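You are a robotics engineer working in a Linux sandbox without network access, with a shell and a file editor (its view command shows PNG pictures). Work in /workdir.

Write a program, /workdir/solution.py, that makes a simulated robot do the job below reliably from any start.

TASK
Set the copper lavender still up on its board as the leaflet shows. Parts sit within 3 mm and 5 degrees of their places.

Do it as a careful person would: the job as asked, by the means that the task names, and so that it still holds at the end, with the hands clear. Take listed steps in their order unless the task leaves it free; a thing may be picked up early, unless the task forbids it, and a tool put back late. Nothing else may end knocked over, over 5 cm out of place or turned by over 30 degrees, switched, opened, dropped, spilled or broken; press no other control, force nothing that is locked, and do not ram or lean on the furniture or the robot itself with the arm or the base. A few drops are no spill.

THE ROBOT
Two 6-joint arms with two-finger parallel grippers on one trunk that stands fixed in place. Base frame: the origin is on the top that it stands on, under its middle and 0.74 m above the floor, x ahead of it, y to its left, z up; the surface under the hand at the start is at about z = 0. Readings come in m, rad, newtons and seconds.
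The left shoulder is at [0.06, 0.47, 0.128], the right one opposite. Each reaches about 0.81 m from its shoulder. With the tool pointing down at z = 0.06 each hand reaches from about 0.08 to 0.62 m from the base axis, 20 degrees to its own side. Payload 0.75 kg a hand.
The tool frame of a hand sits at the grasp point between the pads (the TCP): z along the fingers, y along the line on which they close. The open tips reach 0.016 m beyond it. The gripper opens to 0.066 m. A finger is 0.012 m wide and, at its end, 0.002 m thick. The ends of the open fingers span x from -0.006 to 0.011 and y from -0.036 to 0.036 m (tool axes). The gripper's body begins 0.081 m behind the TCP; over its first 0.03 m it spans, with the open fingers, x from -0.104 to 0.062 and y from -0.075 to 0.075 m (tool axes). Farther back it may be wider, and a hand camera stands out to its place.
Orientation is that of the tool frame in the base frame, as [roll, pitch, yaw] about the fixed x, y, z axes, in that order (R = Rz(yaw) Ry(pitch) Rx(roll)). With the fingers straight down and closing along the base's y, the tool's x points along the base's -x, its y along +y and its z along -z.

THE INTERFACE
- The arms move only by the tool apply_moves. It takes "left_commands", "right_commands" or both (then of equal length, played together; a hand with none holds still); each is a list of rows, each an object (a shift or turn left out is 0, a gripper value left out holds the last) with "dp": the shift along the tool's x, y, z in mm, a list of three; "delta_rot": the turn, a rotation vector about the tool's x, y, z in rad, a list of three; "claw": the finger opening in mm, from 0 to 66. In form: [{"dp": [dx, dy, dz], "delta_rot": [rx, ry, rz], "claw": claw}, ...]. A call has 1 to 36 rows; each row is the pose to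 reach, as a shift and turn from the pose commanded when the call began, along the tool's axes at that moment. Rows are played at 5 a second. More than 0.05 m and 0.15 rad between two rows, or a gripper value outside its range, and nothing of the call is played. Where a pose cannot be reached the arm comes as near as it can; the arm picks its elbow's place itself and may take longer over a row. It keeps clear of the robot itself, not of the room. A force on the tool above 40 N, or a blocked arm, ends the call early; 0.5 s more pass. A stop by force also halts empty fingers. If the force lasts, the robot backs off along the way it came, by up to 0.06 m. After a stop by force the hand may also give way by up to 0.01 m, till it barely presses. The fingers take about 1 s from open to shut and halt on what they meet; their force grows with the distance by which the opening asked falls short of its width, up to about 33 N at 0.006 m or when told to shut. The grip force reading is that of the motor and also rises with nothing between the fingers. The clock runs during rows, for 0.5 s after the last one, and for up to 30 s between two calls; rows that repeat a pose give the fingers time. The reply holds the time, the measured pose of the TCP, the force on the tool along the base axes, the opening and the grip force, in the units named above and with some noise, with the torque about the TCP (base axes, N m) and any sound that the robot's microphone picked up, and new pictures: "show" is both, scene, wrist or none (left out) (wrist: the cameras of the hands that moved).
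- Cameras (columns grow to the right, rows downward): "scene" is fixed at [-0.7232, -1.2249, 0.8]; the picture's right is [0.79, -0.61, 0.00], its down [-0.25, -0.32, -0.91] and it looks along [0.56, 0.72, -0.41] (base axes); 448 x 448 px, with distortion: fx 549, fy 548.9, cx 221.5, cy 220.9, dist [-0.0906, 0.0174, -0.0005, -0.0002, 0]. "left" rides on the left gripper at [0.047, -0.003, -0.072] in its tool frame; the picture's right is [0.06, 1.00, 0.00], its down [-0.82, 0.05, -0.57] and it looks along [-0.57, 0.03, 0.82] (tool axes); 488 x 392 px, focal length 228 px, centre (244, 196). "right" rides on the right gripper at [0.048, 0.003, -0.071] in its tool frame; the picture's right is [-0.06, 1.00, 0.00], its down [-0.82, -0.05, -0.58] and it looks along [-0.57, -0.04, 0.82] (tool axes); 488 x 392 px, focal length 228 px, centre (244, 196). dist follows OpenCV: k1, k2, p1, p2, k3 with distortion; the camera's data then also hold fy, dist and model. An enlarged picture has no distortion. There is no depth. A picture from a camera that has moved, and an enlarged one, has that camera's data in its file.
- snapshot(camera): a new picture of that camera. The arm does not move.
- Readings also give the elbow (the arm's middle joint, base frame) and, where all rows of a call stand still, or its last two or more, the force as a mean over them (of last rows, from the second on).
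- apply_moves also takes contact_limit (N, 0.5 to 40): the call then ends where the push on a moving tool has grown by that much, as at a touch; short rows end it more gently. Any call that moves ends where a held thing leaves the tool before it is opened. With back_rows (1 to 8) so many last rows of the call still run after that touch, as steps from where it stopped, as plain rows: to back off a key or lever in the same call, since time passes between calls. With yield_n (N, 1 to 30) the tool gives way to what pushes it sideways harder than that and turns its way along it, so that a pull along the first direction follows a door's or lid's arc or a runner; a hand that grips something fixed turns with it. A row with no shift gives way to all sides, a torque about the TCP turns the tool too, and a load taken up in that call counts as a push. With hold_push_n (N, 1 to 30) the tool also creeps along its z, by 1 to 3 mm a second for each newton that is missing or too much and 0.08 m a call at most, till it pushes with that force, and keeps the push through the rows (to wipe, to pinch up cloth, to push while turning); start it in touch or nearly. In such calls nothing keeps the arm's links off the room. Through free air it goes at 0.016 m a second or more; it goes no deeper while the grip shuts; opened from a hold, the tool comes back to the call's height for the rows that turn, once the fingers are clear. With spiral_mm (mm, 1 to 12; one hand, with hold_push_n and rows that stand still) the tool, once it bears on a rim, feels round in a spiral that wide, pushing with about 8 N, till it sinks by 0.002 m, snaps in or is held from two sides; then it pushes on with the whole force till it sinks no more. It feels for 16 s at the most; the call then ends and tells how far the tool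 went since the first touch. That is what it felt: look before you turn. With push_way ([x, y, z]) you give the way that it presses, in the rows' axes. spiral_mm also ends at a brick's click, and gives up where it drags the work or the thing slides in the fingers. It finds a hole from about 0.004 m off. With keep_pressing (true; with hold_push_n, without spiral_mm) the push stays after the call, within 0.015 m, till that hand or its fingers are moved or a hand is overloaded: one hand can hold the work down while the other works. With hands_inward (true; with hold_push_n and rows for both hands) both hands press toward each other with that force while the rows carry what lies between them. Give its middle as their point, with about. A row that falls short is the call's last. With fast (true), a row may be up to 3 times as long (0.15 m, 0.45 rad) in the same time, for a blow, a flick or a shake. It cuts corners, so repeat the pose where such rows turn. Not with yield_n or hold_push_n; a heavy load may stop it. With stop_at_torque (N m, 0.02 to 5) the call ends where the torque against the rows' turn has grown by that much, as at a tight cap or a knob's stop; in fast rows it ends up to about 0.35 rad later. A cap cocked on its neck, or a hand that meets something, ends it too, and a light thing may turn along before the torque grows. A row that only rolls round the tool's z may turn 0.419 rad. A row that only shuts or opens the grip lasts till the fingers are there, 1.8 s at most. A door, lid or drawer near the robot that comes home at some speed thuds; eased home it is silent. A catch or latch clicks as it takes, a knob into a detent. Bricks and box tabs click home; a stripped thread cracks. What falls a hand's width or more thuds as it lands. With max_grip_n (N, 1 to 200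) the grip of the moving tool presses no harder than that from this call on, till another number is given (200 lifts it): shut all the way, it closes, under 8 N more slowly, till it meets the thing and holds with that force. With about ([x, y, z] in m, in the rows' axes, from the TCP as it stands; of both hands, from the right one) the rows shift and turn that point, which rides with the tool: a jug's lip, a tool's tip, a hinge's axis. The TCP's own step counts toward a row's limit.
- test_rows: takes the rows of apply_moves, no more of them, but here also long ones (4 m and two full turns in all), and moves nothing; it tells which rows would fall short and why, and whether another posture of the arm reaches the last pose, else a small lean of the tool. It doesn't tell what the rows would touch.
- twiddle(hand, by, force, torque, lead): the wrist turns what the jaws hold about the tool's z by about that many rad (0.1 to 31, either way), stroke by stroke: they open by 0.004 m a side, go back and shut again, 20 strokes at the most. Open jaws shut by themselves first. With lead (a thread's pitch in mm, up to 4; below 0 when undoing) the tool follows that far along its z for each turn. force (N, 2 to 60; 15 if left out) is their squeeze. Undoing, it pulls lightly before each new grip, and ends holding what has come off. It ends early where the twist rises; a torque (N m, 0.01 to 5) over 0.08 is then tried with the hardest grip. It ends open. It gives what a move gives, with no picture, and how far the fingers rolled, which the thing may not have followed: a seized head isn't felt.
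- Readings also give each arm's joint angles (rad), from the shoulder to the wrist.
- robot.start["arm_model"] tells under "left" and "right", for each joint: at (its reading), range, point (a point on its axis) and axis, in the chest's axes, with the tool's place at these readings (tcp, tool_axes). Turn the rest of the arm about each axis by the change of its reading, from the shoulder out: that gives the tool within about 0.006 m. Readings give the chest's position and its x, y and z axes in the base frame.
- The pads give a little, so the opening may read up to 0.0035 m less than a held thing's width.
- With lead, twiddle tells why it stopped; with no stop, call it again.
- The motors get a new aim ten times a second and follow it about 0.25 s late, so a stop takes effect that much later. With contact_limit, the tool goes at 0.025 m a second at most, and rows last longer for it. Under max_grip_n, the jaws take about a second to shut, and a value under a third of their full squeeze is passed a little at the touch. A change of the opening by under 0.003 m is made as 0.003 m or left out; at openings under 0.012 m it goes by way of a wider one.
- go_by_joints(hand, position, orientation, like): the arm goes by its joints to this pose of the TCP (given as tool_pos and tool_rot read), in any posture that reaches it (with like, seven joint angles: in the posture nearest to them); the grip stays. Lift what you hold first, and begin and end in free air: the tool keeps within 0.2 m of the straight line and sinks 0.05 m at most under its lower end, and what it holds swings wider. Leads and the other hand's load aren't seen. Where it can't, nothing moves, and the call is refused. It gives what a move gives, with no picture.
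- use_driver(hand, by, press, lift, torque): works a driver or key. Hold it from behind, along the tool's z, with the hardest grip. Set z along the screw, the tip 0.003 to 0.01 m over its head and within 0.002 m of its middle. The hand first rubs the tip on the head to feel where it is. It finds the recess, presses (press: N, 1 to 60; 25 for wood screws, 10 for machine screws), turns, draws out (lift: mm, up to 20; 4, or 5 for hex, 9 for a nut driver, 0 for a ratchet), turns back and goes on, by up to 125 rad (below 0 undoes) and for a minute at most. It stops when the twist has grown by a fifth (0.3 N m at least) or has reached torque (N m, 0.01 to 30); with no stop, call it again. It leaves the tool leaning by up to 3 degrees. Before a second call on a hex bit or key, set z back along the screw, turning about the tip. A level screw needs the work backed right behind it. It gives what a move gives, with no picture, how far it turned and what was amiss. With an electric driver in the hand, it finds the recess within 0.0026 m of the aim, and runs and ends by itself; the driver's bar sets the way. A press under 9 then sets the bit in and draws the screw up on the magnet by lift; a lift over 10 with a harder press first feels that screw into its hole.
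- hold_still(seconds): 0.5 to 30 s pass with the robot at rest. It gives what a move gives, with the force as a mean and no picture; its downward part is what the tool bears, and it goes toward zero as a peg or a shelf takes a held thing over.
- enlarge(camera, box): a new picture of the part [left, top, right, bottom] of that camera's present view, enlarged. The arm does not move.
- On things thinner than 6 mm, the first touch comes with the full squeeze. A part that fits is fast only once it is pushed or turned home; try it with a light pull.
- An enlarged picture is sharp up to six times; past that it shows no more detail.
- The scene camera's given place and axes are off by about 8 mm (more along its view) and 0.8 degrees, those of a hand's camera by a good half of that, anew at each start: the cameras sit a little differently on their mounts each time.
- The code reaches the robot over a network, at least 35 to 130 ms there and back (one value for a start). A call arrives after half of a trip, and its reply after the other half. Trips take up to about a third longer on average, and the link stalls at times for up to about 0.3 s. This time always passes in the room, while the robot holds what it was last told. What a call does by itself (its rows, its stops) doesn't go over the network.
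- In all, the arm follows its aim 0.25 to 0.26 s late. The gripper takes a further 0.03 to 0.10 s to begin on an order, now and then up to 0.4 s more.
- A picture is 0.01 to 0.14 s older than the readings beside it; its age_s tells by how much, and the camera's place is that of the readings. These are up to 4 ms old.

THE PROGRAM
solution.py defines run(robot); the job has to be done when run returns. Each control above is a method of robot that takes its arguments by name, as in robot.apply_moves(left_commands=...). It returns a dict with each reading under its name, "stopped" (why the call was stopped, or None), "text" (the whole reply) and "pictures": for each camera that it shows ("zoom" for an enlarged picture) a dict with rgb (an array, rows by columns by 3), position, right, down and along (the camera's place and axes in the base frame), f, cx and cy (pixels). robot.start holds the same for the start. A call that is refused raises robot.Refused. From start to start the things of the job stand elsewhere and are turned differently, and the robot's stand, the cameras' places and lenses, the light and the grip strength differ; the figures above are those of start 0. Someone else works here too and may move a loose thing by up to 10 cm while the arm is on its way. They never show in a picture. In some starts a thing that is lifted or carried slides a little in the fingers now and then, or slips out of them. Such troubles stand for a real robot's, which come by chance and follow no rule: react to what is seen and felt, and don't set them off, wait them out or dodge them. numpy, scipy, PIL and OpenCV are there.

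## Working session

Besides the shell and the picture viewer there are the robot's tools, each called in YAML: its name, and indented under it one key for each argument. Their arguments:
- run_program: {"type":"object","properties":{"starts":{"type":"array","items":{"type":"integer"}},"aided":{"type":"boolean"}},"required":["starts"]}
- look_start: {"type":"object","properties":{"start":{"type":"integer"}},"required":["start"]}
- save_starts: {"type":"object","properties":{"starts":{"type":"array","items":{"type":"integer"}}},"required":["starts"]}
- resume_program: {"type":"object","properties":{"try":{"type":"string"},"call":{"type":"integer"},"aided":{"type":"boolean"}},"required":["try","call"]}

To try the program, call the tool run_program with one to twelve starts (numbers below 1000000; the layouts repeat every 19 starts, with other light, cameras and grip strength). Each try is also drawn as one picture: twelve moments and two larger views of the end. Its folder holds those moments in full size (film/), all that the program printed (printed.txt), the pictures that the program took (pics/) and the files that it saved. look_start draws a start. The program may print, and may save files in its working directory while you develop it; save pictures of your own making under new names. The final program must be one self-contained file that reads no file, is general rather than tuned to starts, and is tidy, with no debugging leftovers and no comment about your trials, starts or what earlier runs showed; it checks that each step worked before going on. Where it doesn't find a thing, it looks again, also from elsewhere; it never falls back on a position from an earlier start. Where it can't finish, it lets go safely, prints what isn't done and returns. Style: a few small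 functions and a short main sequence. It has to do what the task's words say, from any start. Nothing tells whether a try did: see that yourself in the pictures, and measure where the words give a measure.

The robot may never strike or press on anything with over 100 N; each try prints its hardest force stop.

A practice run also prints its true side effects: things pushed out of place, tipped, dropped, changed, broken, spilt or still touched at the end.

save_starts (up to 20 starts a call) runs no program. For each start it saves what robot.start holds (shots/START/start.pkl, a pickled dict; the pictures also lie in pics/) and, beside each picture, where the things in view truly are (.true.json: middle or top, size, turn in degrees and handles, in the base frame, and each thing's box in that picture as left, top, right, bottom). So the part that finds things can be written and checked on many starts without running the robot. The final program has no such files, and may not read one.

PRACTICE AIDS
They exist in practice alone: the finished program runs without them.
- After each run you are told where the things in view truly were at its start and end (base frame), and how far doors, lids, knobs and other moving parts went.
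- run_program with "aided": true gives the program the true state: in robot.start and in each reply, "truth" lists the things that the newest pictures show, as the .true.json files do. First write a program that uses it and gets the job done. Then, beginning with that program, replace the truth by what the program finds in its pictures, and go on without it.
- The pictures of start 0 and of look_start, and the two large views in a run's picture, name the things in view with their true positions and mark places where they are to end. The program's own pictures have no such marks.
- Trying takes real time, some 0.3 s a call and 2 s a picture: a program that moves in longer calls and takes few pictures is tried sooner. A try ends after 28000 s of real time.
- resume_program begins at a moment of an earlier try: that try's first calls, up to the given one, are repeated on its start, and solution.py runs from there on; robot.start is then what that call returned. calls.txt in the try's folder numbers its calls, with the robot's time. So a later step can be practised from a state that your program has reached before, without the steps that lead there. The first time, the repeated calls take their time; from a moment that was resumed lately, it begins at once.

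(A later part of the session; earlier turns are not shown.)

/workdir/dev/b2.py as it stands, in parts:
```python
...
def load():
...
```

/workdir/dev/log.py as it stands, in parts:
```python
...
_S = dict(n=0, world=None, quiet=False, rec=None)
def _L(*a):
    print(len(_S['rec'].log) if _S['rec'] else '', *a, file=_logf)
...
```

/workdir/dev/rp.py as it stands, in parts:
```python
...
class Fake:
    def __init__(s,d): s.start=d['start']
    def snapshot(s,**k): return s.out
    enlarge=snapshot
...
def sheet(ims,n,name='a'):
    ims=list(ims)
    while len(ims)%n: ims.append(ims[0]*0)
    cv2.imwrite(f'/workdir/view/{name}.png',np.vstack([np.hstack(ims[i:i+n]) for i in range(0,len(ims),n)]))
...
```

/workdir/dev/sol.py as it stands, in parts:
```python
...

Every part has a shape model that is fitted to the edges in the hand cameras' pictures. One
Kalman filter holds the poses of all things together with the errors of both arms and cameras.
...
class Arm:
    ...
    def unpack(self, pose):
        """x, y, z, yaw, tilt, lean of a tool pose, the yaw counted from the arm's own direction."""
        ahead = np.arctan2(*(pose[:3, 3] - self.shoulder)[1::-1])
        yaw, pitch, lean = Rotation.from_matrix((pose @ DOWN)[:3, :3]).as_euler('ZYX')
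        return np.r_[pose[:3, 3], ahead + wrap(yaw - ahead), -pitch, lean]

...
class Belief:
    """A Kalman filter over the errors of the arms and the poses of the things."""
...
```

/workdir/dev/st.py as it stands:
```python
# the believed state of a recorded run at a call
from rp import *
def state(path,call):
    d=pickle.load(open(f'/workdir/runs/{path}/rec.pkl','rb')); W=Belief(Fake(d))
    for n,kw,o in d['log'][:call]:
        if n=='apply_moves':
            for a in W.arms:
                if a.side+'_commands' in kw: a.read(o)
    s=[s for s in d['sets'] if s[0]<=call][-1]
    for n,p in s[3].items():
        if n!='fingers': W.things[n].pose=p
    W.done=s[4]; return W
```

run_program:
  starts: [63,64,65,66,67,68,69,70,71,72,73,74]
  aided: true

```text
start 63: the program ran to its end; ended at 204 s after 101 calls; force stops 0; side effects: none; picture: runs/020_start63/film.png
truly, at the start (base frame, m): spirit burner middle [0.106, 0.217, 0.016], turned -103.0 degrees; copper boiler middle [0.106, 0.077, 0.032], turned 83.0 degrees; copper column middle [0.408, 0.056, 0.025], turned -135.0 degrees; lavender sieve middle [0.385, 0.255, 0.017], turned 178.0 degrees; copper onion head middle [0.229, 0.179, 0.031], turned -138.0 degrees; blue glass flask middle [0.116, -0.183, 0.02], turned -20.0 degrees; copper cooler middle [0.425, -0.105, 0.046], turned 65.0 degrees; swan neck pipe middle [0.273, -0.386, 0.077], turned -97.0 degrees; pipe holder middle [0.273, -0.386, 0.045], turned -97.0 degrees; leaflet middle [0.613, -0.041, 0.133], turned -90.0 degrees
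truly, at the end (base frame, m): spirit burner middle [0.271, 0.044, 0.03], turned -69.0 degrees; iron stove ring middle [0.169, 0.338, 0.024], turned -34.0 degrees; copper boiler middle [0.106, 0.077, 0.032], turned 83.0 degrees; copper column middle [0.408, 0.056, 0.025], turned -135.0 degrees; lavender sieve middle [0.385, 0.255, 0.017], turned 178.0 degrees; copper onion head middle [0.229, 0.179, 0.031], turned -138.0 degrees; blue glass flask middle [0.116, -0.183, 0.02], turned -20.0 degrees; copper cooler middle [0.425, -0.105, 0.046], turned 65.0 degrees; swan neck pipe middle [0.273, -0.386, 0.077], turned -97.0 degrees; pipe holder middle [0.273, -0.386, 0.045], turned -97.0 degrees; leaflet middle [0.613, -0.041, 0.133], turned -90.0 degrees
the burner is not where it was
the left hand has no clear way
dropped burner [111. 155.  35.]
dropped on purpose
recovered
real s 209 cpu 17 calls 101

start 64: the program ran to its end; ended at 3265 s after 1270 calls; force stops 0; side effects: none; picture: runs/020_start64/film.png
truly, at the start (base frame, m): spirit burner middle [0.299, 0.313, 0.016], turned -69.0 degrees; iron stove ring middle [0.225, 0.009, 0.024], turned 111.0 degrees; copper boiler middle [0.094, 0.276, 0.032], turned 152.0 degrees; copper column middle [0.216, 0.152, 0.025], turned 47.0 degrees; lavender sieve middle [0.534, 0.152, 0.017], turned 39.0 degrees; copper onion head middle [0.437, 0.28, 0.031], turned -39.0 degrees; blue glass flask middle [0.325, -0.36, 0.02], turned 25.0 degrees; copper cooler middle [0.274, -0.175, 0.046], turned -73.0 degrees; swan neck pipe middle [0.512, -0.301, 0.077], turned -105.0 degrees; pipe holder middle [0.512, -0.301, 0.045], turned -105.0 degrees; leaflet middle [0.704, -0.127, 0.133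], turned -87.0 degrees
truly, at the end (base frame, m): spirit burner middle [0.371, 0.045, 0.03], turned -89.0 degrees; iron stove ring middle [0.296, 0.07, 0.035], turned 79.0 degrees; copper boiler middle [0.094, 0.276, 0.032], turned 152.0 degrees; copper column middle [0.216, 0.152, 0.025], turned 47.0 degrees; lavender sieve middle [0.534, 0.152, 0.017], turned 39.0 degrees; copper onion head middle [0.437, 0.28, 0.031], turned -39.0 degrees; blue glass flask middle [0.325, -0.36, 0.02], turned 25.0 degrees; copper cooler middle [0.274, -0.175, 0.046], turned -73.0 degrees; swan neck pipe middle [0.512, -0.301, 0.077], turned -105.0 degrees; pipe holder middle [0.512, -0.301, 0.045], turned -105.0 degrees
dropped ring [358.  38.  67.]
dropped on purpose
the burner was not found
the burner was not found
the burner was not found
the burner was not found
the burner was not found
the burner was not found
the burner was not found
the burner was not found
the burner was not found
the burner was not found
the burner was not found
the burner was not found
the burner cannot be gripped where it is
the burner was not found
the burner cannot be gripped where it is
the burner was not found
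the burner was not found
the burner was not found
not set up: burner, ring, boiler, column, sieve, head, flask, cooler, pipe
real s 2992 cpu 746 calls 1270

start 65: the program ran to its end; ended at 310 s after 156 calls; force stops 0; side effects: none; picture: runs/020_start65/film.png
truly, at the start (base frame, m): spirit burner middle [0.286, 0.396, 0.016], turned 161.0 degrees; iron stove ring middle [0.143, 0.298, 0.024], turned 86.0 degrees; copper boiler middle [0.376, 0.213, 0.032], turned 149.0 degrees; copper column middle [0.178, 0.17, 0.025], turned 21.0 degrees; lavender sieve middle [0.448, 0.353, 0.017], turned -50.0 degrees; copper onion head middle [0.442, -0.095, 0.031], turned -163.0 degrees; blue glass flask middle [0.105, -0.016, 0.02], turned -161.0 degrees; copper cooler middle [0.126, -0.195, 0.046], turned 179.0 degrees; swan neck pipe middle [0.309, -0.38, 0.077], turned -89.0 degrees; leaflet middle [0.643, -0.133, 0.133], turned -88.0 degrees; pipe holder middle [0.309, -0.38, 0.045], turned -89.0 degrees
truly, at the end (base frame, m): spirit burner middle [0.32, 0.045, 0.03], turned 121.0 degrees; iron stove ring middle [0.32, 0.044, 0.038], turned 85.0 degrees; copper boiler middle [0.321, 0.044, 0.085], turned 113.0 degrees; copper column middle [0.178, 0.17, 0.025], turned 21.0 degrees; lavender sieve middle [0.448, 0.353, 0.017], turned -50.0 degrees; copper onion head middle [0.442, -0.095, 0.031], turned -163.0 degrees; blue glass flask middle [0.105, -0.016, 0.02], turned -161.0 degrees; copper cooler middle [0.126, -0.195, 0.046], turned 179.0 degrees; swan neck pipe middle [0.309, -0.38, 0.077], turned -89.0 degrees; leaflet middle [0.643, -0.133, 0.133], turned -88.0 degrees; pipe holder middle [0.309, -0.38, 0.045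], turned -89.0 degrees
dropped boiler [381. 217.  51.]
dropped on purpose
the boiler is not where it was
recovered
real s 351 cpu 22 calls 156

start 66: the program ran to its end; ended at 797 s after 304 calls; force stops 0; side effects: none; picture: runs/020_start66/film.png
truly, at the start (base frame, m): spirit burner middle [0.274, 0.255, 0.016], turned 25.0 degrees; iron stove ring middle [0.039, 0.229, 0.024], turned 170.0 degrees; copper boiler middle [0.434, 0.196, 0.032], turned -59.0 degrees; copper column middle [0.458, 0.365, 0.025], turned -96.0 degrees; lavender sieve middle [0.447, 0.018, 0.017], turned -25.0 degrees; copper onion head middle [0.151, 0.331, 0.031], turned 68.0 degrees; blue glass flask middle [0.161, -0.158, 0.02], turned -165.0 degrees; copper cooler middle [0.265, -0.387, 0.046], turned 23.0 degrees; swan neck pipe middle [0.408, -0.328, 0.077], turned -105.0 degrees; pipe holder middle [0.408, -0.328, 0.045], turned -105.0 degrees; leaflet middle [0.634, 0.007, 0.133], turned -86.0 degrees
truly, at the end (base frame, m): spirit burner middle [0.32, 0.094, 0.03], turned 14.0 degrees; iron stove ring middle [0.32, 0.095, 0.038], turned -153.0 degrees; copper boiler middle [0.32, 0.094, 0.085], turned -70.0 degrees; copper column middle [0.429, 0.177, 0.025], turned 70.0 degrees; lavender sieve middle [0.447, 0.018, 0.017], turned -25.0 degrees; copper onion head middle [0.151, 0.331, 0.031], turned 68.0 degrees; blue glass flask middle [0.161, -0.158, 0.02], turned -165.0 degrees; copper cooler middle [0.265, -0.387, 0.046], turned 23.0 degrees; swan neck pipe middle [0.408, -0.328, 0.077], turned -105.0 degrees; pipe holder middle [0.408, -0.328, 0.045], turned -105.0 degrees
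dropped column [365. 128. 143.]
dropped on purpose
the column is not where it was
the column is not where it was
the column is not where it was
the column is not where it was
the column is not where it was
the column is not where it was
the column is not where it was
the column is not where it was
the column is not where it was
not set up: column, sieve, head, flask, cooler, pipe
real s 904 cpu 165 calls 304

start 67: the program ran to its end; ended at 467 s after 228 calls; force stops 0; side effects: none; picture: runs/020_start67/film.png
truly, at the start (base frame, m): spirit burner middle [0.421, 0.444, 0.016], turned 66.0 degrees; iron stove ring middle [0.199, 0.272, 0.024], turned -107.0 degrees; copper boiler middle [0.48, 0.019, 0.032], turned -86.0 degrees; copper column middle [0.34, 0.36, 0.025], turned -151.0 degrees; lavender sieve middle [0.251, 0.161, 0.017], turned -58.0 degrees; copper onion head middle [0.51, 0.369, 0.031], turned -173.0 degrees; blue glass flask middle [0.213, -0.095, 0.02], turned 157.0 degrees; copper cooler middle [0.344, -0.314, 0.046], turned -14.0 degrees; swan neck pipe middle [0.484, -0.271, 0.077], turned -89.0 degrees; pipe holder middle [0.484, -0.271, 0.045], turned -89.0 degrees; leaflet middle [0.669, -0.042, 0.133], turned -97.0 degrees
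truly, at the end (base frame, m): spirit burner middle [0.371, 0.144, 0.03], turned 16.0 degrees; iron stove ring middle [0.37, 0.145, 0.038], turned -98.0 degrees; copper boiler middle [0.371, 0.144, 0.085], turned -106.0 degrees; copper column middle [0.37, 0.144, 0.134], turned -173.0 degrees; lavender sieve middle [0.369, 0.143, 0.136], turned -29.0 degrees; copper onion head middle [0.51, 0.369, 0.031], turned -173.0 degrees; blue glass flask middle [0.213, -0.095, 0.02], turned 157.0 degrees; copper cooler middle [0.344, -0.314, 0.046], turned -14.0 degrees; swan neck pipe middle [0.484, -0.271, 0.077], turned -89.0 degrees; leaflet middle [0.669, -0.042, 0.133], turned -97.0 degrees; pipe holder middle [0.484, -0.271, 0.045], turned -89.0 degrees
the sieve is not where it was
dropped sieve [253. 142.  70.]
dropped on purpose
recovered
real s 539 cpu 25 calls 228

start 68: the program ran to its end; ended at 780 s after 308 calls; force stops 0; side effects: none; picture: runs/020_start68/film.png
truly, at the start (base frame, m): spirit burner middle [0.503, 0.026, 0.016], turned 49.0 degrees; iron stove ring middle [0.23, 0.221, 0.024], turned 36.0 degrees; copper boiler middle [0.247, 0.071, 0.032], turned -127.0 degrees; copper column middle [0.532, 0.273, 0.025], turned -142.0 degrees; lavender sieve middle [0.506, -0.081, 0.017], turned 80.0 degrees; copper onion head middle [0.421, 0.158, 0.031], turned 100.0 degrees; blue glass flask middle [0.538, -0.413, 0.02], turned -139.0 degrees; copper cooler middle [0.221, -0.193, 0.046], turned 173.0 degrees; swan neck pipe middle [0.383, -0.408, 0.077], turned -62.0 degrees; pipe holder middle [0.383, -0.408, 0.045], turned -62.0 degrees; leaflet middle [0.704, -0.057, 0.133], turned -89.0 degrees
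truly, at the end (base frame, m): spirit burner middle [0.369, -0.005, 0.03], turned 33.0 degrees; iron stove ring middle [0.369, -0.005, 0.038], turned 6.0 degrees; copper boiler middle [0.369, -0.006, 0.085], turned -138.0 degrees; copper column middle [0.369, -0.006, 0.134], turned 178.0 degrees; lavender sieve middle [0.369, -0.006, 0.136], turned 102.0 degrees; copper onion head middle [0.344, 0.252, 0.024], turned -144.0 degrees; blue glass flask middle [0.538, -0.413, 0.02], turned -139.0 degrees; copper cooler middle [0.221, -0.193, 0.046], turned 173.0 degrees; swan neck pipe middle [0.383, -0.408, 0.077], turned -62.0 degrees; pipe holder middle [0.383, -0.408, 0.045], turned -62.0 degrees
the left arm was stopped: stopped in row 10 (left hand): the held thing left the tool; the commanded pose is now the measured one
dropped head [373. 101. 108.]
dropped on purpose
the head cannot be gripped where it is
the head cannot be gripped where it is
the head cannot be gripped where it is
the head cannot be gripped where it is
the head cannot be gripped where it is
the head cannot be gripped where it is
the head cannot be gripped where it is
not set up: head, flask, cooler, pipe
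real s 910 cpu 121 calls 308

start 69: the program ran to its end; ended at 2007 s after 902 calls; force stops 0; side effects: none; picture: runs/020_start69/film.png
truly, at the start (base frame, m): spirit burner middle [0.225, 0.282, 0.016], turned 4.0 degrees; iron stove ring middle [0.097, 0.164, 0.024], turned 80.0 degrees; copper boiler middle [0.517, 0.097, 0.032], turned 39.0 degrees; copper column middle [0.366, 0.268, 0.025], turned -83.0 degrees; lavender sieve middle [0.594, 0.261, 0.017], turned -95.0 degrees; copper onion head middle [0.189, 0.014, 0.031], turned -12.0 degrees; blue glass flask middle [0.244, -0.26, 0.02], turned -168.0 degrees; copper cooler middle [0.192, -0.104, 0.046], turned 33.0 degrees; swan neck pipe middle [0.49, -0.395, 0.077], turned -120.0 degrees; pipe holder middle [0.49, -0.395, 0.045], turned -120.0 degrees; leaflet middle [0.714, -0.094, 0.133], turned -91.0 degrees
truly, at the end (base frame, m): spirit burner middle [0.37, 0.045, 0.03], turned 3.0 degrees; iron stove ring middle [0.37, 0.045, 0.038], turned 110.0 degrees; copper boiler middle [0.369, 0.045, 0.085], turned 29.0 degrees; copper column middle [0.37, 0.046, 0.134], turned -91.0 degrees; copper onion head middle [0.37, 0.046, 0.182], turned 9.0 degrees; blue glass flask middle [0.279, -0.278, 0.02], turned 89.0 degrees; copper cooler middle [0.192, -0.104, 0.046], turned 33.0 degrees; swan neck pipe middle [0.49, -0.395, 0.077], turned -120.0 degrees; pipe holder middle [0.49, -0.395, 0.045], turned -120.0 degrees
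the column is not where it was
dropped flask [ 305. -228.   41.]
dropped on purpose
the flask was not found
the flask was not found
the flask was not found
the flask was not found
the flask was not found
the flask was not found
the flask was not found
the flask was not found
the flask was not found
the flask was not found
the flask was not found
the flask was not found
the flask was not found
the flask was not found
not set up: flask, cooler, pipe
real s 1883 cpu 225 calls 902

start 70: the program ran to its end; ended at 701 s after 332 calls; force stops 0; side effects: none; picture: runs/020_start70/film.png
truly, at the start (base frame, m): spirit burner middle [0.151, 0.103, 0.016], turned -8.0 degrees; iron stove ring middle [0.317, 0.48, 0.024], turned -38.0 degrees; copper boiler middle [0.483, 0.019, 0.032], turned -33.0 degrees; copper column middle [0.313, 0.286, 0.025], turned 72.0 degrees; lavender sieve middle [0.238, 0.019, 0.017], turned 86.0 degrees; copper onion head middle [0.216, 0.349, 0.031], turned 118.0 degrees; blue glass flask middle [0.407, -0.205, 0.02], turned -143.0 degrees; copper cooler middle [0.252, -0.285, 0.046], turned 101.0 degrees; swan neck pipe middle [0.508, -0.252, 0.077], turned -91.0 degrees; pipe holder middle [0.508, -0.252, 0.045], turned -91.0 degrees; leaflet middle [0.683, 0.031, 0.133], turned -89.0 degrees
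truly, at the end (base frame, m): iron stove ring middle [0.371, 0.144, 0.038], turned -88.0 degrees; copper boiler middle [0.37, 0.144, 0.085], turned -42.0 degrees; copper column middle [0.37, 0.144, 0.134], turned 63.0 degrees; copper onion head middle [0.371, 0.144, 0.182], turned 109.0 degrees; blue glass flask middle [0.37, -0.066, 0.034], turned -113.0 degrees; copper cooler middle [0.37, -0.016, 0.108], turned -90.0 degrees; swan neck pipe middle [0.508, -0.252, 0.077], turned -91.0 degrees; leaflet middle [0.683, 0.031, 0.133], turned -89.0 degrees; pipe holder middle [0.508, -0.252, 0.045], turned -91.0 degrees
dropped cooler [ 296. -141.   41.]
dropped on purpose
recovered
real s 809 cpu 37 calls 332

start 71: the program ran to its end; ended at 1066 s after 499 calls; force stops 0; side effects: none; picture: runs/020_start71/film.png
truly, at the start (base frame, m): spirit burner middle [0.328, 0.348, 0.016], turned 118.0 degrees; iron stove ring middle [0.12, 0.188, 0.024], turned 88.0 degrees; copper boiler middle [0.161, 0.021, 0.032], turned -87.0 degrees; copper column middle [0.298, 0.478, 0.025], turned -31.0 degrees; lavender sieve middle [0.374, 0.228, 0.017], turned 19.0 degrees; copper onion head middle [0.183, 0.324, 0.031], turned -98.0 degrees; blue glass flask middle [0.241, -0.243, 0.02], turned -128.0 degrees; copper cooler middle [0.086, -0.153, 0.046], turned 90.0 degrees; swan neck pipe middle [0.38, -0.266, 0.077], turned -114.0 degrees; pipe holder middle [0.38, -0.266, 0.045], turned -114.0 degrees; leaflet middle [0.619, 0.122, 0.133], turned -83.0 degrees
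truly, at the end (base frame, m): iron stove ring middle [0.32, 0.094, 0.038], turned 105.0 degrees; copper boiler middle [0.32, 0.095, 0.085], turned -59.0 degrees; copper column middle [0.32, 0.095, 0.134], turned -81.0 degrees; copper onion head middle [0.321, 0.095, 0.182], turned -99.0 degrees; blue glass flask middle [0.32, -0.116, 0.034], turned -88.0 degrees; copper cooler middle [0.32, -0.065, 0.108], turned -90.0 degrees; swan neck pipe middle [0.418, -0.238, 0.021], turned -82.0 degrees; pipe holder middle [0.38, -0.264, 0.045], turned -114.0 degrees
dropped pipe [ 363. -175.   70.]
dropped on purpose
the pipe cannot be put down
the pipe is not where it was
the pipe is not where it was
the pipe cannot be gripped where it is
the pipe cannot be gripped where it is
the right hand has no clear way
the right hand has no clear way
the right hand has no clear way
the right hand has no clear way
the right hand has no clear way
not set up: pipe
real s 1156 cpu 107 calls 499

start 72: the program ran to its end; ended at 3008 s after 1146 calls; force stops 0; side effects: none; picture: runs/020_start72/film.png
truly, at the start (base frame, m): spirit burner middle [0.232, -0.019, 0.016], turned 6.0 degrees; iron stove ring middle [0.18, 0.346, 0.024], turned -10.0 degrees; copper boiler middle [0.199, 0.187, 0.032], turned -29.0 degrees; copper column middle [0.301, 0.307, 0.025], turned 31.0 degrees; lavender sieve middle [0.524, 0.063, 0.017], turned -37.0 degrees; copper onion head middle [0.461, 0.366, 0.031], turned -132.0 degrees; blue glass flask middle [0.122, -0.034, 0.02], turned 126.0 degrees; copper cooler middle [0.349, -0.177, 0.046], turned 21.0 degrees; swan neck pipe middle [0.488, -0.258, 0.077], turned -103.0 degrees; pipe holder middle [0.488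, -0.258, 0.045], turned -103.0 degrees; leaflet middle [0.694, 0.072, 0.133], turned -91.0 degrees
truly, at the end (base frame, m): spirit burner middle [0.296, 0.107, 0.024], turned 27.0 degrees; iron stove ring middle [0.18, 0.346, 0.024], turned -10.0 degrees; copper boiler middle [0.199, 0.187, 0.032], turned -29.0 degrees; copper column middle [0.301, 0.307, 0.025], turned 31.0 degrees; lavender sieve middle [0.524, 0.063, 0.017], turned -37.0 degrees; copper onion head middle [0.461, 0.366, 0.031], turned -132.0 degrees; blue glass flask middle [0.122, -0.034, 0.02], turned 126.0 degrees; copper cooler middle [0.349, -0.177, 0.046], turned 21.0 degrees; swan neck pipe middle [0.488, -0.258, 0.077], turned -103.0 degrees; pipe holder middle [0.488, -0.258, 0.045], turned -103.0 degrees
dropped burner [318. 106.  43.]
dropped on purpose
the burner cannot be gripped where it is
the burner was not found
the burner was not found
the burner was not found
the burner was not found
the burner was not found
the burner was not found
the burner cannot be gripped where it is
the burner was not found
the burner cannot be gripped where it is
  return _methods._mean(a, axis=axis, dtype=dtype,
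  ret = um.true_divide(
the burner cannot be gripped where it is
the burner was not found
the burner cannot be gripped where it is
the burner was not found
the burner was not found
the burner was not found
the burner was not found
not set up: burner, ring, boiler, column, sieve, head, flask, cooler, pipe
real s 2817 cpu 665 calls 1146

start 73: the program ran to its end; ended at 248 s after 123 calls; force stops 0; side effects: none; picture: runs/020_start73/film.png
truly, at the start (base frame, m): spirit burner middle [0.204, 0.265, 0.016], turned -144.0 degrees; iron stove ring middle [0.159, 0.123, 0.024], turned 124.0 degrees; copper boiler middle [0.345, 0.48, 0.032], turned -53.0 degrees; copper column middle [0.047, 0.17, 0.025], turned 18.0 degrees; lavender sieve middle [0.349, 0.3, 0.017], turned -107.0 degrees; copper onion head middle [0.443, 0.298, 0.031], turned -94.0 degrees; blue glass flask middle [0.401, -0.175, 0.02], turned 173.0 degrees; copper cooler middle [0.172, -0.066, 0.046], turned -40.0 degrees; swan neck pipe middle [0.493, -0.196, 0.077], turned -85.0 degrees; pipe holder middle [0.493, -0.196, 0.045], turned -85.0 degrees; leaflet middle [0.668, 0.041, 0.133], turned -92.0 degrees
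truly, at the end (base frame, m): spirit burner middle [0.371, 0.144, 0.03], turned -134.0 degrees; iron stove ring middle [0.371, 0.145, 0.038], turned 151.0 degrees; copper boiler middle [0.345, 0.48, 0.032], turned -53.0 degrees; copper column middle [0.047, 0.17, 0.025], turned 18.0 degrees; lavender sieve middle [0.349, 0.3, 0.017], turned -107.0 degrees; copper onion head middle [0.443, 0.298, 0.031], turned -94.0 degrees; blue glass flask middle [0.401, -0.175, 0.02], turned 173.0 degrees; copper cooler middle [0.172, -0.066, 0.046], turned -40.0 degrees; swan neck pipe middle [0.493, -0.196, 0.077], turned -85.0 degrees; leaflet middle [0.668, 0.041, 0.133], turned -92.0 degrees; pipe holder middle [0.493, -0.196, 0.045], turned -85.0 degrees
dropped ring [239. 136.  64.]
dropped on purpose
recovered
real s 258 cpu 17 calls 123

start 74: the program ran to its end; ended at 854 s after 412 calls; force stops 0; side effects: none; picture: runs/020_start74/film.png
truly, at the start (base frame, m): spirit burner middle [0.195, 0.04, 0.016], turned -90.0 degrees; iron stove ring middle [0.082, 0.279, 0.024], turned -98.0 degrees; copper boiler middle [0.265, 0.249, 0.032], turned 10.0 degrees; copper column middle [0.454, 0.225, 0.025], turned 67.0 degrees; lavender sieve middle [0.35, 0.398, 0.017], turned -73.0 degrees; copper onion head middle [0.539, 0.338, 0.031], turned -105.0 degrees; blue glass flask middle [0.221, -0.031, 0.02], turned -76.0 degrees; copper cooler middle [0.31, -0.404, 0.046], turned -54.0 degrees; swan neck pipe middle [0.422, -0.355, 0.077], turned -90.0 degrees; leaflet middle [0.582, -0.084, 0.133], turned -86.0 degrees; pipe holder middle [0.422, -0.355, 0.045], turned -90.0 degrees
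truly, at the end (base frame, m): spirit burner middle [0.32, 0.044, 0.03], turned -80.0 degrees; iron stove ring middle [0.167, 0.113, 0.024], turned -89.0 degrees; copper boiler middle [0.342, 0.133, 0.04], turned 19.0 degrees; copper column middle [0.454, 0.225, 0.025], turned 67.0 degrees; lavender sieve middle [0.35, 0.398, 0.017], turned -73.0 degrees; copper onion head middle [0.539, 0.338, 0.031], turned -105.0 degrees; blue glass flask middle [0.221, -0.031, 0.02], turned -76.0 degrees; copper cooler middle [0.31, -0.404, 0.046], turned -54.0 degrees; swan neck pipe middle [0.422, -0.355, 0.077], turned -90.0 degrees; pipe holder middle [0.422, -0.355, 0.045], turned -90.0 degrees
dropped boiler [318.  88.  92.]
dropped on purpose
the left hand has no clear way
the ring is not where it was
the left hand has no clear way
the left hand has no clear way
the left hand has no clear way
the left hand has no clear way
the left hand has no clear way
the left hand has no clear way
the left hand has no clear way
the left hand has no clear way
not set up: ring, boiler, column, sieve, head, flask, cooler, pipe
real s 881 cpu 42 calls 412
```

```bash
cd /workdir && for k in 64 66 68 69 71 72 74; do echo == $k; awk '/DROPPED/{p=1} p' runs/020_start$k/log.txt | grep -v 'look_out\|post \|look_round\|!! move_part\|!! recover\|free_hands' | head -19 | cut -c1-165; done
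```

```text
== 64
81   DROPPED ring [357.76  37.55  66.91] at 0.9
81   !! place Trouble('dropped on purpose')
81 recover  ring
83 search  ring
89   fit ring 0.98 at [311.63  63.93   7.76] d [  7.04 -11.07   7.76] [ -9.6 -16.7  -0.1]
89   found ring [311.63  63.93   7.76] [-0.33 -0.    0.94] 31
89 inspect 
89 search  burner
96   fit burner 0.72 at [373.39  27.64  15.07] d [ 0.12 -0.08  1.07] [-0.   0.1 -0.4]
96 survey  
140   fit burner 0.46 at [ 544.74 -233.41   22.74] d [ 0.74  1.69 -0.41] [-0.  -0.3 -0.8]
154   fit board 0 at [372.65 -52.63  -0.  ] d [ 0.  0. -0.] [-0.  0.  0.]
161   !! search Trouble('the burner was not found')
161   !! inspect Trouble('the burner was not found')
161 recover  ring
162 search  ring
168   fit ring 0.98 at [307.18  65.07  11.79] d [-1.4   0.64  1.06] [-0.2 -0.1 -0. ]
168   found ring [307.18  65.07  11.79] [-0.33  0.    0.94] 31
168 inspect 
== 66
145   DROPPED column [364.57 128.12 142.89] at 0.89
145   !! place Trouble('dropped on purpose')
145 recover  column
147 search  column
153   fit column 0.88 at [435.65 175.48  -3.49] d [ 0.65  0.48 -3.49] [ 1.4 -4.9  0.1]
153   found column [435.65 175.48  -3.49] [-0.09 -0.02  1.  ] 0
153 inspect 
153 search  boiler
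160   fit board,burner,ring 0.72 at [323.63  93.32  13.87] d [-0.05 -0.21  0.1 ] [0. 0. 0.]
160   fit boiler 0.92 at [323.41  91.64  52.36] d [ 0.02 -1.13 -0.68] [-0.2  0.8 -0. ]
160   found boiler [323.41  91.64  52.36] [ 0.02 -0.    1.  ] -11
160   seated boiler True [-1.34 -0.81 -0.7 ] [0.4 0.8 0. ] lag 
160 move_part  column 
160 plan_move  column   
160   plan 0.0 left tilt 0
160 pick  column left 
163   fit column 0.57 at [435.63 175.85  -5.49] d [ 0.01 -0.   -0.  ] [-0. -0.  0.]
164   !! pick Trouble('the column is not where it was')
164 recover  column
== 68
237   DROPPED head [373.27 100.85 108.34] at 0.51
237   !! place Trouble('dropped on purpose')
237 recover  head
239 search  head
245   fit head 0.97 at [332.53 274.66  39.29] d [ 3.52 -5.53  7.02] [ 6.   0.6 -1. ]
245   found head [332.53 274.66  39.29] [ 0.28 -0.82 -0.49] -76
245 inspect 
245 search  sieve
252   fit sieve 0.94 at [366.52  -5.03 119.04] d [ 0.94  0.49 -0.27] [ 0.6 -2.7 -0. ]
252   found sieve [366.52  -5.03 119.04] [-0.04 -0.02  1.  ] 18
252   seated sieve True [ 1.03  0.99 -0.33] [ 2.6 -0.9 -0. ] lag 
252 move_part  head 
252 plan_move  head   
252   plan 131.4 left tilt 65
252 plan_stopover  head 
252   !! plan_stopover Trouble('the head cannot be gripped where it is')
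252 recover  head
253 search  head
260   fit head 0.96 at [332.78 276.35  38.24] d [-1.66 -0.81 -0.76] [ 0.3 -0.8 -0. ]
== 69
252   DROPPED flask [ 304.74 -228.27   40.99] at 0.59
252   !! place Trouble('dropped on purpose')
252 recover  flask
254 search  flask
261   fit flask 0.69 at [ 264.64 -291.05   30.47] d [ 1.09 -0.72 -2.67] [-0.   0.1  0.6]
261 survey  
307   fit flask 0.75 at [ 265.28 -281.84   29.05] d [ 0.59 -0.03 -0.72] [0.  0.  0.3]
307   !! search Trouble('the flask was not found')
307 recover  flask
308 search  flask
308 survey  
353   fit flask 0.75 at [ 294.69 -283.77   26.05] d [-2.17  0.38  0.52] [0.  0.  0.2]
353   !! search Trouble('the flask was not found')
353 recover  flask
354 search  flask
354 survey  
399   fit flask 0.73 at [ 293.52 -297.53   27.05] d [-3.4   6.82 -3.61] [ 0. -0.  0.]
399   !! search Trouble('the flask was not found')
399 recover  flask
== 71
292   DROPPED pipe [ 363.13 -174.65   70.19] at 0.32
292   !! place Trouble('dropped on purpose')
292 recover  pipe
294 search  pipe
300   fit pipe 0.77 at [ 464.5  -254.8     2.89] d [ 0.03 -4.61 15.96] [-5.5 -4.2  5.1]
300   found pipe [ 464.5  -254.8     2.89] [-0.43  0.9   0.09] -154
300 inspect 
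300 search  cooler
307   fit cooler 0.91 at [323.26 -45.28  60.94] d [-1.06  0.41 -0.61] [ 0.8  0.1 -0.4]
307   found cooler [323.26 -45.28  60.94] [-0.02  0.    1.  ] -91
307   seated cooler True [-1.13  0.46 -1.06] [ 0.9 -0.  -0.7] lag 
307 search  head
314   fit head 0.94 at [323.3   93.67 150.29] d [-0.65  0.22 -0.29] [ 0.2  1.1 -0. ]
314   found head [323.3   93.67 150.29] [ 0.02 -0.    1.  ] -1
314   seated head True [-0.11 -0.11 -0.36] [-0.5  0.8 -0. ] lag 
314 move_part  pipe 
314 plan_move  pipe   
314   plan 111.1 right tilt 69
314 plan_stopover  pipe 
== 72
53   DROPPED burner [317.56 106.15  42.91] at 0.81
53   !! place Trouble('dropped on purpose')
53 recover  burner
55 search  burner
61   fit burner 0.64 at [285.63 107.5   25.23] d [ 1.55 -0.55  5.32] [0.  0.  0.3]
61 survey  
105   fit burner 0.76 at [ 497.86 -181.12   26.56] d [ 0.72 -4.35  1.23] [-2.  -6.1  0.5]
105   found burner [ 497.86 -181.12   26.56] [-0.78  0.2  -0.59] 167
105 inspect 
105 move_part  burner 
105 plan_move  burner   
105   plan 125.8 right tilt 50
105 plan_stopover  burner 
105   !! plan_stopover Trouble('the burner cannot be gripped where it is')
105 recover  burner
106 search  burner
112   fit burner 0.71 at [ 495.85 -177.51   26.79] d [-0.16 -0.2  -0.76] [0.2 0.1 0.9]
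112 survey  
164   fit burner 0.7 at [ 479.14 -175.     20.03] d [ 0.08 -0.    0.05] [ 0. -0. -0.]
== 74
110   DROPPED boiler [318.27  88.19  91.82] at 0.86
110   !! place Trouble('dropped on purpose')
110 recover  boiler
112 search  boiler
118   fit boiler 0.95 at [342.62 120.68   0.54] d [9.35 2.49 0.54] [-16.8   1.2   1.1]
118   found boiler [342.62 120.68   0.54] [0.02 0.29 0.96] 1
118 inspect 
118 search  ring
125   fit board,burner 0.58 at [326.55  48.24  14.62] d [0. 0. 0.] [-0. -0. -0.]
125   fit ring 0.95 at [325.71  44.44   7.31] d [-2.39 -3.76 -6.35] [-0.3 -0.9 -0. ]
125   found ring [325.71  44.44   7.31] [-0.02  0.    1.  ] 19
125   seated ring False [ 4.44 -0.86 -6.69] [ 1.  -0.1 -0. ] lag 
125 move_part  ring 
125 plan_move  ring   
125   plan 0.0 left tilt 0
125 pick  ring left 
128   fit ring 0.97 at [323.34  47.19   7.1 ] d [-1.32  3.38 -0.16] [ 0.2  0.2 -0.2]
129   reach 1 [-0.4 -0.8  1.4] turn [-0.2 -0.2  0. ]
130   fit ring 0.91 at [323.02  47.48   7.44] d [-0.2   0.37  0.34] [0.3 0.3 0.1]
```

```bash
cd /workdir/dev && cat > u3.py <<'E'
# montage of pictures from several runs: u3.py scale RUN:call,call ...
from rp import *
import sys
sc=float(sys.argv[1]); ims=[]
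for a in sys.argv[2:]:
    r,c=a.split(':'); d=pickle.load(open(f'/workdir/runs/{r}/rec.pkl','rb')); 
    for c in c.split(','):
        i=int(c)-1
        while d['log'][i][0] not in('snapshot','enlarge'): i-=1
        n,kw,o=d['log'][i]
        im=cv2.resize(list(o['pictures'].values())[0]['rgb'][:,:,::-1].copy(),(int(488*sc),int(392*sc)),interpolation=cv2.INTER_AREA); cv2.putText(im,f"{r[-2:]} {i+1} {kw['camera']}",(5,int(392*sc)-8),0,.6,(0,255,255),2); ims.append(im)
sheet(ims,min(len(ims),int(1500/488/sc)))
E
python3 u3.py 1 020_start64:87,89,96 020_start66:153,163 020_start68:245 020_start69:259,261 020_start71:300 020_start72:59,61 020_start74:125
```

```text
(no output)
```

View /workdir/view/a.png

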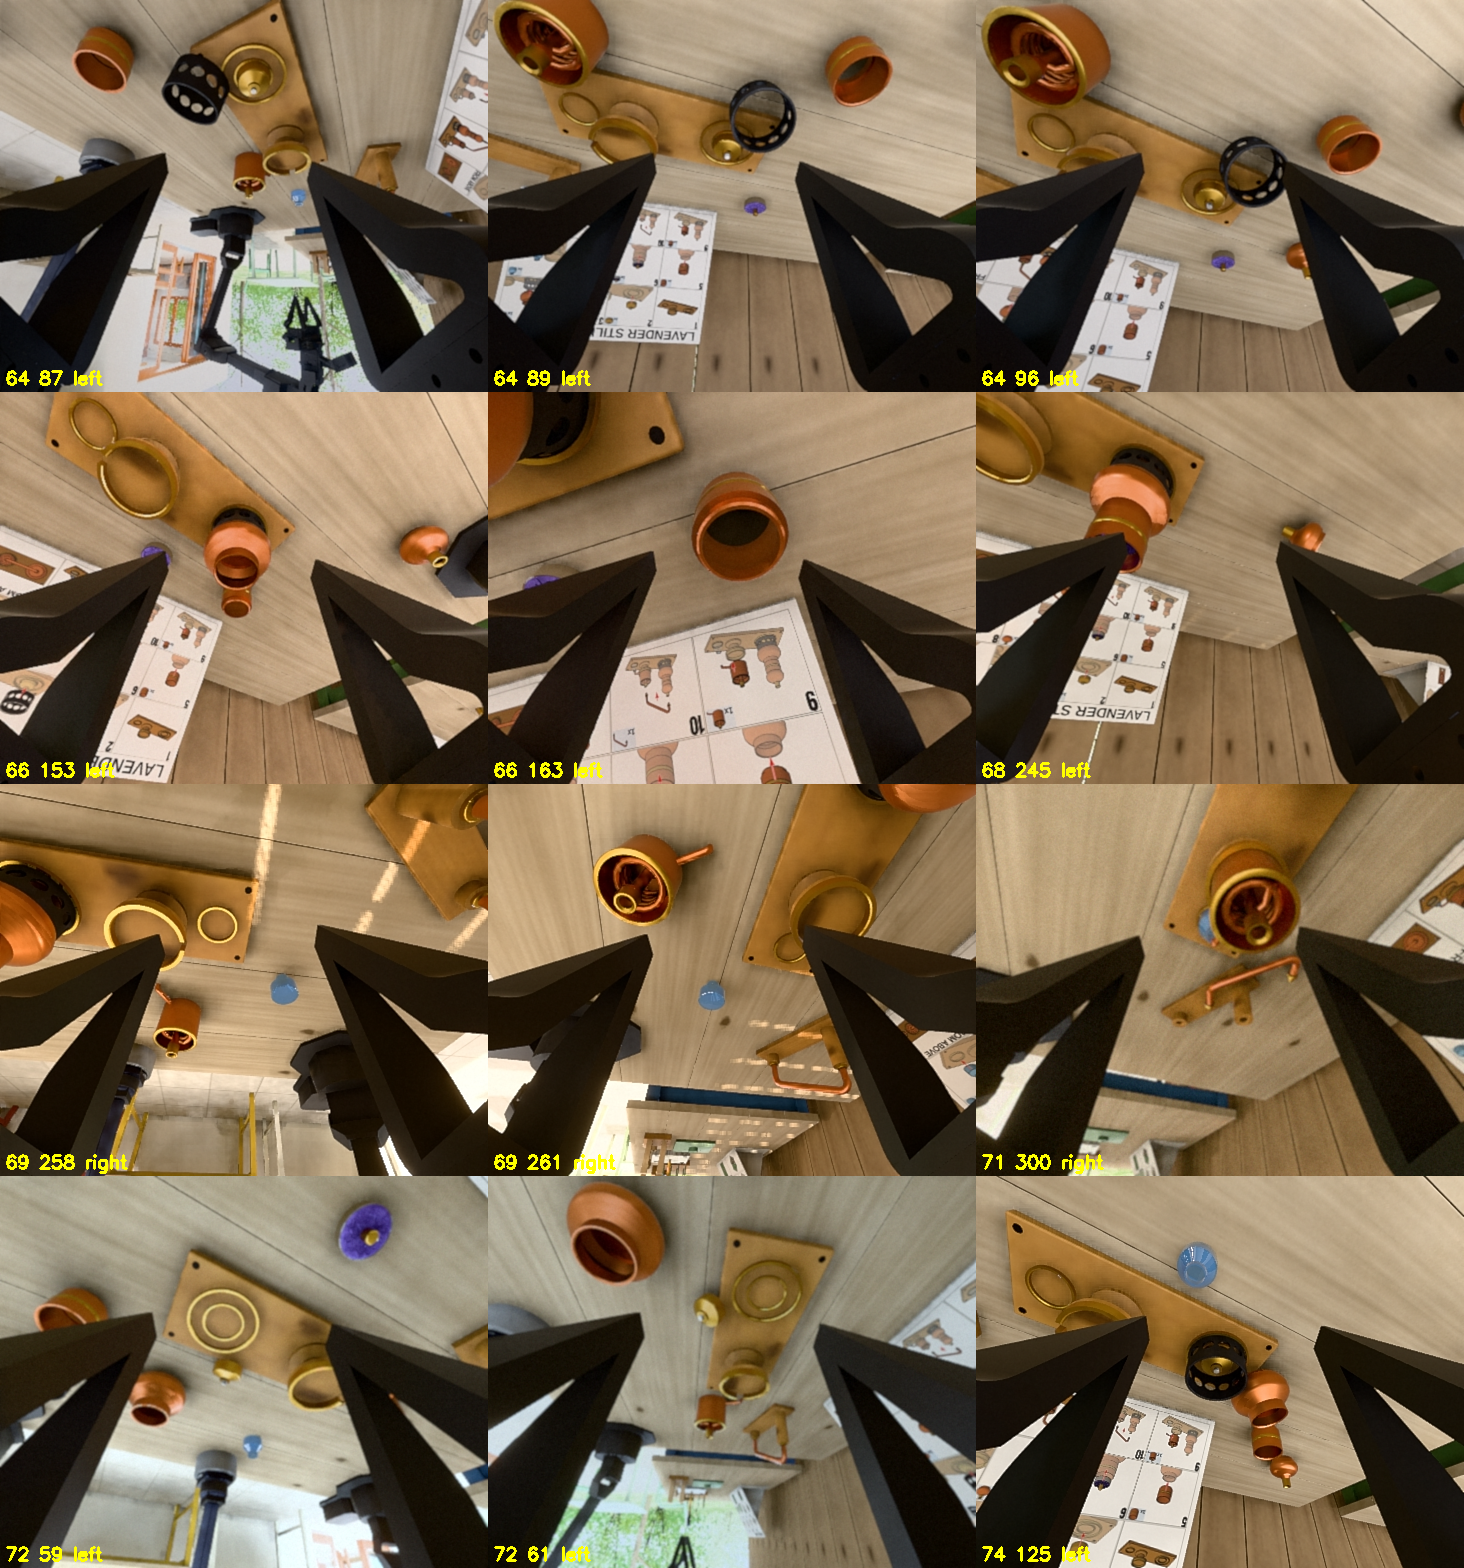

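```bash
cd /workdir && grep -l "left the tool" runs/*/printed.txt runs/*/log.txt 2>/dev/null | cut -d/ -f2 | sort -u | while read r; do echo == $r; grep -m1 -B4 -A14 "left the tool" runs/$r/log.txt | grep -v 'look_out\|post \|look_round\|!! move_part\|!! recover\|free_hands\|!! place' | cut -c1-60,100-260 | head -12; done; ls runs | wc -l
```

```text
== 017_start25
left_elbow: [0.115, 0.3791, 0.4151]
right_tool_pos: [0.3016, -0.4288, 0.2896]
right_tool_rot: [3.128, -0.004, -3.0]
right_force: [-0.1
== 018_start48
46   reach 1 [-0.6 -0.5 -0. ] turn [0.4 0.4 0.2]
47   fit burner 0.96 at [428.27 441.51   0.02] d [ 0.2  -0.0
49   width 41.8
49 place  burner 
50   STOP stopped in row 14 (left hand): the held thing lefte measured one [400.48 258.64  93.21] [array([397.89, 260.23,  69.22])]
50 let_go  left  
53 search  burner
60   fit burner 0.95 at [401.92 288.11  -0.03] d [-3.08 -1.8
60 plan_move  burner  
60   plan 0.0 left tilt 0
60 pick  burner left 
64   fit burner 0.95 at [402.04 287.82  -0.04] d [ 0.12 -0.2
== 020_start68
210   reach 2 [-2.1 -5.2  1.7] [-0.4 -1.2  1.1] turn [ 0.4 -
211   fit head 0.93 at [418.29 158.3    0.16] d [-0.14 -0.22
212   reach 1 [ 0.4 -0.7  0.5] turn [ 0.3 -0.4  0.6]
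213   fit head 0.93 at [418.14 158.28   0.18] d [-0.15 -0.01
215   STOP stopped in row 10 (left hand): the held thing lefhe measured one [413.07 156.61  90.51] [array([414.59, 154.96,  24.7 ])]
215   !! pick Trouble('the left arm was stopped: stopped in  the tool; the commanded pose is now the measured one')
215 recover  head
217 search  head
223   fit head 0.95 at [402.37 154.29  -0.02] d [ 2.37 -0.71
223   found head [402.37 154.29  -0.02] [0. 0. 1.] 0
66
```

```bash
cd /workdir && cat >> dev/log.py <<'E'
def _dump(W, tag):
    _pk2.dump(dict(things={n: (t.pose, t.hand and t.hand.side) for n, t in W.things.items()}, doubt=W.doubt, done=W.done,
                   arms=[{k: v for k, v in a.__dict__.items() if k not in ('robot', 'reply', 'steer', 'glide')} for a in W.arms]), open(f"ov/{len(_S['rec'].log):03d}.{tag}.pkl", 'wb'))
def _dumping(name):
    f = globals()[name]
    def g(W, *a, **k):
        if name != 'travel': _dump(W, name); return f(W, *a, **k)
        try: return f(W, *a, **k)
        except Trouble as e:
            if 'clear way' in str(e): _dump(W, name); _L('  no way', a[0].side, a[0].unpack(a[1]) * [1, 1, 1, 57.3, 57.3, 57.3])
            raise
    globals()[name] = g
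for _n in ('travel', 'search', 'move_part', 'inspect'): _dumping(_n)
_recover = recover
def recover(*a):
    _S['troubles'] = _S.get('troubles', 0) + 1
    if _S['troubles'] > 5: raise KeyboardInterrupt('too many troubles')
    return _recover(*a)
E
cat >> dev/st.py <<'E'
def load(path,name):
    d=pickle.load(open(f'/workdir/runs/{path}/rec.pkl','rb')); W=Belief(Fake(d)); s=pickle.load(open(f'/workdir/runs/{path}/ov/{name}.pkl','rb'))
    for a,x in zip(W.arms,s['arms']): a.__dict__.update(x)
    for n,(p,h) in s['things'].items(): W.things[n].pose=p; W.things[n].hand=h and W.arms[h=='right']
    W.doubt=s['doubt']; W.done=s['done']; return W
E
for k in 74 63; do grep -B7 -A9 -m1 'clear way' runs/020_start$k/log.txt | cut -c1-150; echo; done;  awk '/plan_stopover/{p=1} p' runs/020_start71/log.txt | grep -v 'look_out\|post \|look_round\|!! move_part\|!! recover\|free_hands' | head -40 | cut -c1-165
```

```text
128   fit ring 0.97 at [323.34  47.19   7.1 ] d [-1.32  3.38 -0.16] [ 0.2  0.2 -0.2]
129   reach 1 [-0.4 -0.8  1.4] turn [-0.2 -0.2  0. ]
130   fit ring 0.91 at [323.02  47.48   7.44] d [-0.2   0.37  0.34] [0.3 0.3 0.1]
131   reach 1 [ 0.2 -0.6  1.3] turn [-0.2  0.   0.1]
132   fit ring 0.87 at [323.06  47.61   7.61] d [0.08 0.11 0.17] [0.2 0.2 0.2]
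134   width 3.2
134 place  ring 
134   !! place Trouble('the left hand has no clear way')
134   !! move_part Trouble('the left hand has no clear way')
134 recover  ring
134 free_hands 
135 set_down  ring 
145 let_go  left  
150 search  ring
150 look_round  
150 look_out  left    
152   post [ 340.24   38.95  191.72 -179.58    6.87   -0.08]

53   fit burner 0.94 at [107.53 153.86   0.05] d [-0.82 -0.86 -0.  ] [-0. -0. -0.]
54   reach 1 [ 0.7 -1.2  1.5] turn [-0.8 -0.2  0.3]
55   fit burner 0.98 at [107.26 154.03   0.03] d [-0.27  0.16 -0.01] [-0.  -0.1 -0. ]
60   reach 5 [ 1.  -2.9  0.3] [0.7 0.9 0.4] [0.7 1.  0.6] [-1.  -0.5  0.2] [-0.5  0.3 -0.5] turn [-0.9 -0.1  0.6]
61   fit burner 0.95 at [107.23 154.03   0.05] d [-0.02  0.    0.01] [ 0. -0.  0.]
63   width 41.9
63 place  burner 
63   !! place Trouble('the left hand has no clear way')
63   !! move_part Trouble('the left hand has no clear way')
63 recover  burner
63 free_hands 
66   DROPPED burner [111.43 155.47  35.36] at 0.58
66   !! free_hands Trouble('dropped on purpose')
66   !! recover Trouble('dropped on purpose')
66 recover  burner
66 free_hands 
68 search  burner

314 plan_stopover  pipe 
314   stopover [ 250. -360.    0.] 7.9 right
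314 pick  pipe right 
318   fit pipe 1.0 at [ 460.7  -264.16    7.36] d [ 3.86  0.66 -4.23] [0.2 1.  0.1]
321   reach 3 [-2.7  2.1 -8. ] [ 0.8  2.3 -1.9] [-0.9 -0.6 -3.6] turn [ 0.3  0.6 -0.5]
322   fit pipe 1.0 at [ 460.17 -264.48    7.7 ] d [ 0.65  0.29 -0.03] [0. 0. 0.]
324   reach 2 [-1.7 -0.7 -2.2] [ 0.  -0.2 -0.4] turn [ 0.1  0.3 -0.7]
325   fit pipe 0.99 at [ 459.8  -264.73    8.13] d [ 0.48  0.39 -0.02] [ 0.1 -0.   0. ]
327   width 11.2
327 set_down  pipe 
327   !! set_down Trouble('the pipe cannot be put down')
327 recover  pipe
328 set_down  pipe 
334 let_go  right  
337   TRUTH pipe [ 399. -233.   65.] -> [ 405. -243.   62.] -125.0 {'tilt': 13, 'foot_top_z': [-0.006, 0.13]}
339 search  pipe
346   fit pipe 0.92 at [ 414.48 -257.72  -12.42] d [ 2.18 -7.9  -1.58] [-11.9  -2.    7.5]
346   found pipe [ 414.48 -257.72  -12.42] [-0.11  0.21  0.97] -126
346 inspect 
346 search  cooler
353   fit cooler 0.9 at [323.36 -46.15  60.45] d [ 0.28  0.13 -1.46] [ 0.2 -0.2  0.2]
353   found cooler [323.36 -46.15  60.45] [-0.  0.  1.] -91
353   seated cooler True [-0.3   0.56 -1.55] [ 0.2 -0.2 -0.3] lag 
353 search  head
360   fit head 0.95 at [323.16  93.97 150.12] d [-0.56  0.49 -0.53] [0.  0.7 0. ]
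360   found head [323.16  93.97 150.12] [ 0.01 -0.    1.  ] -1
360   seated head True [-0.43 -0.02 -0.54] [-0.5  0.7 -0. ] lag 
360 move_part  pipe 
360 plan_move  pipe   
360   plan 2.6 right tilt 22
360 pick  pipe right 
364   fit pipe 0.95 at [ 416.84 -261.29  -12.59] d [-0.59  1.27 -0.62] [ 0. -0. -0.]
366   reach 2 [ 6.2  0.7 -1.8] [ 0.7  1.2 -1.8] turn [8.6 1.4 4.3]
367   fit pipe 0.44 at [ 416.84 -261.29  -12.59] d [-0.  0.  0.] [ 0. -0.  0.]
368   !! pick Trouble('the pipe is not where it was')
368 recover  pipe
370 search  pipe
377   fit pipe 0.94 at [ 408.44 -257.2   -13.31] d [ 1.56 -9.17  1.08] [-5.7 -0.2  4. ]
377   found pipe [ 408.44 -257.2   -13.31] [-0.02  0.16  0.99] -122
377 move_part  pipe 
```

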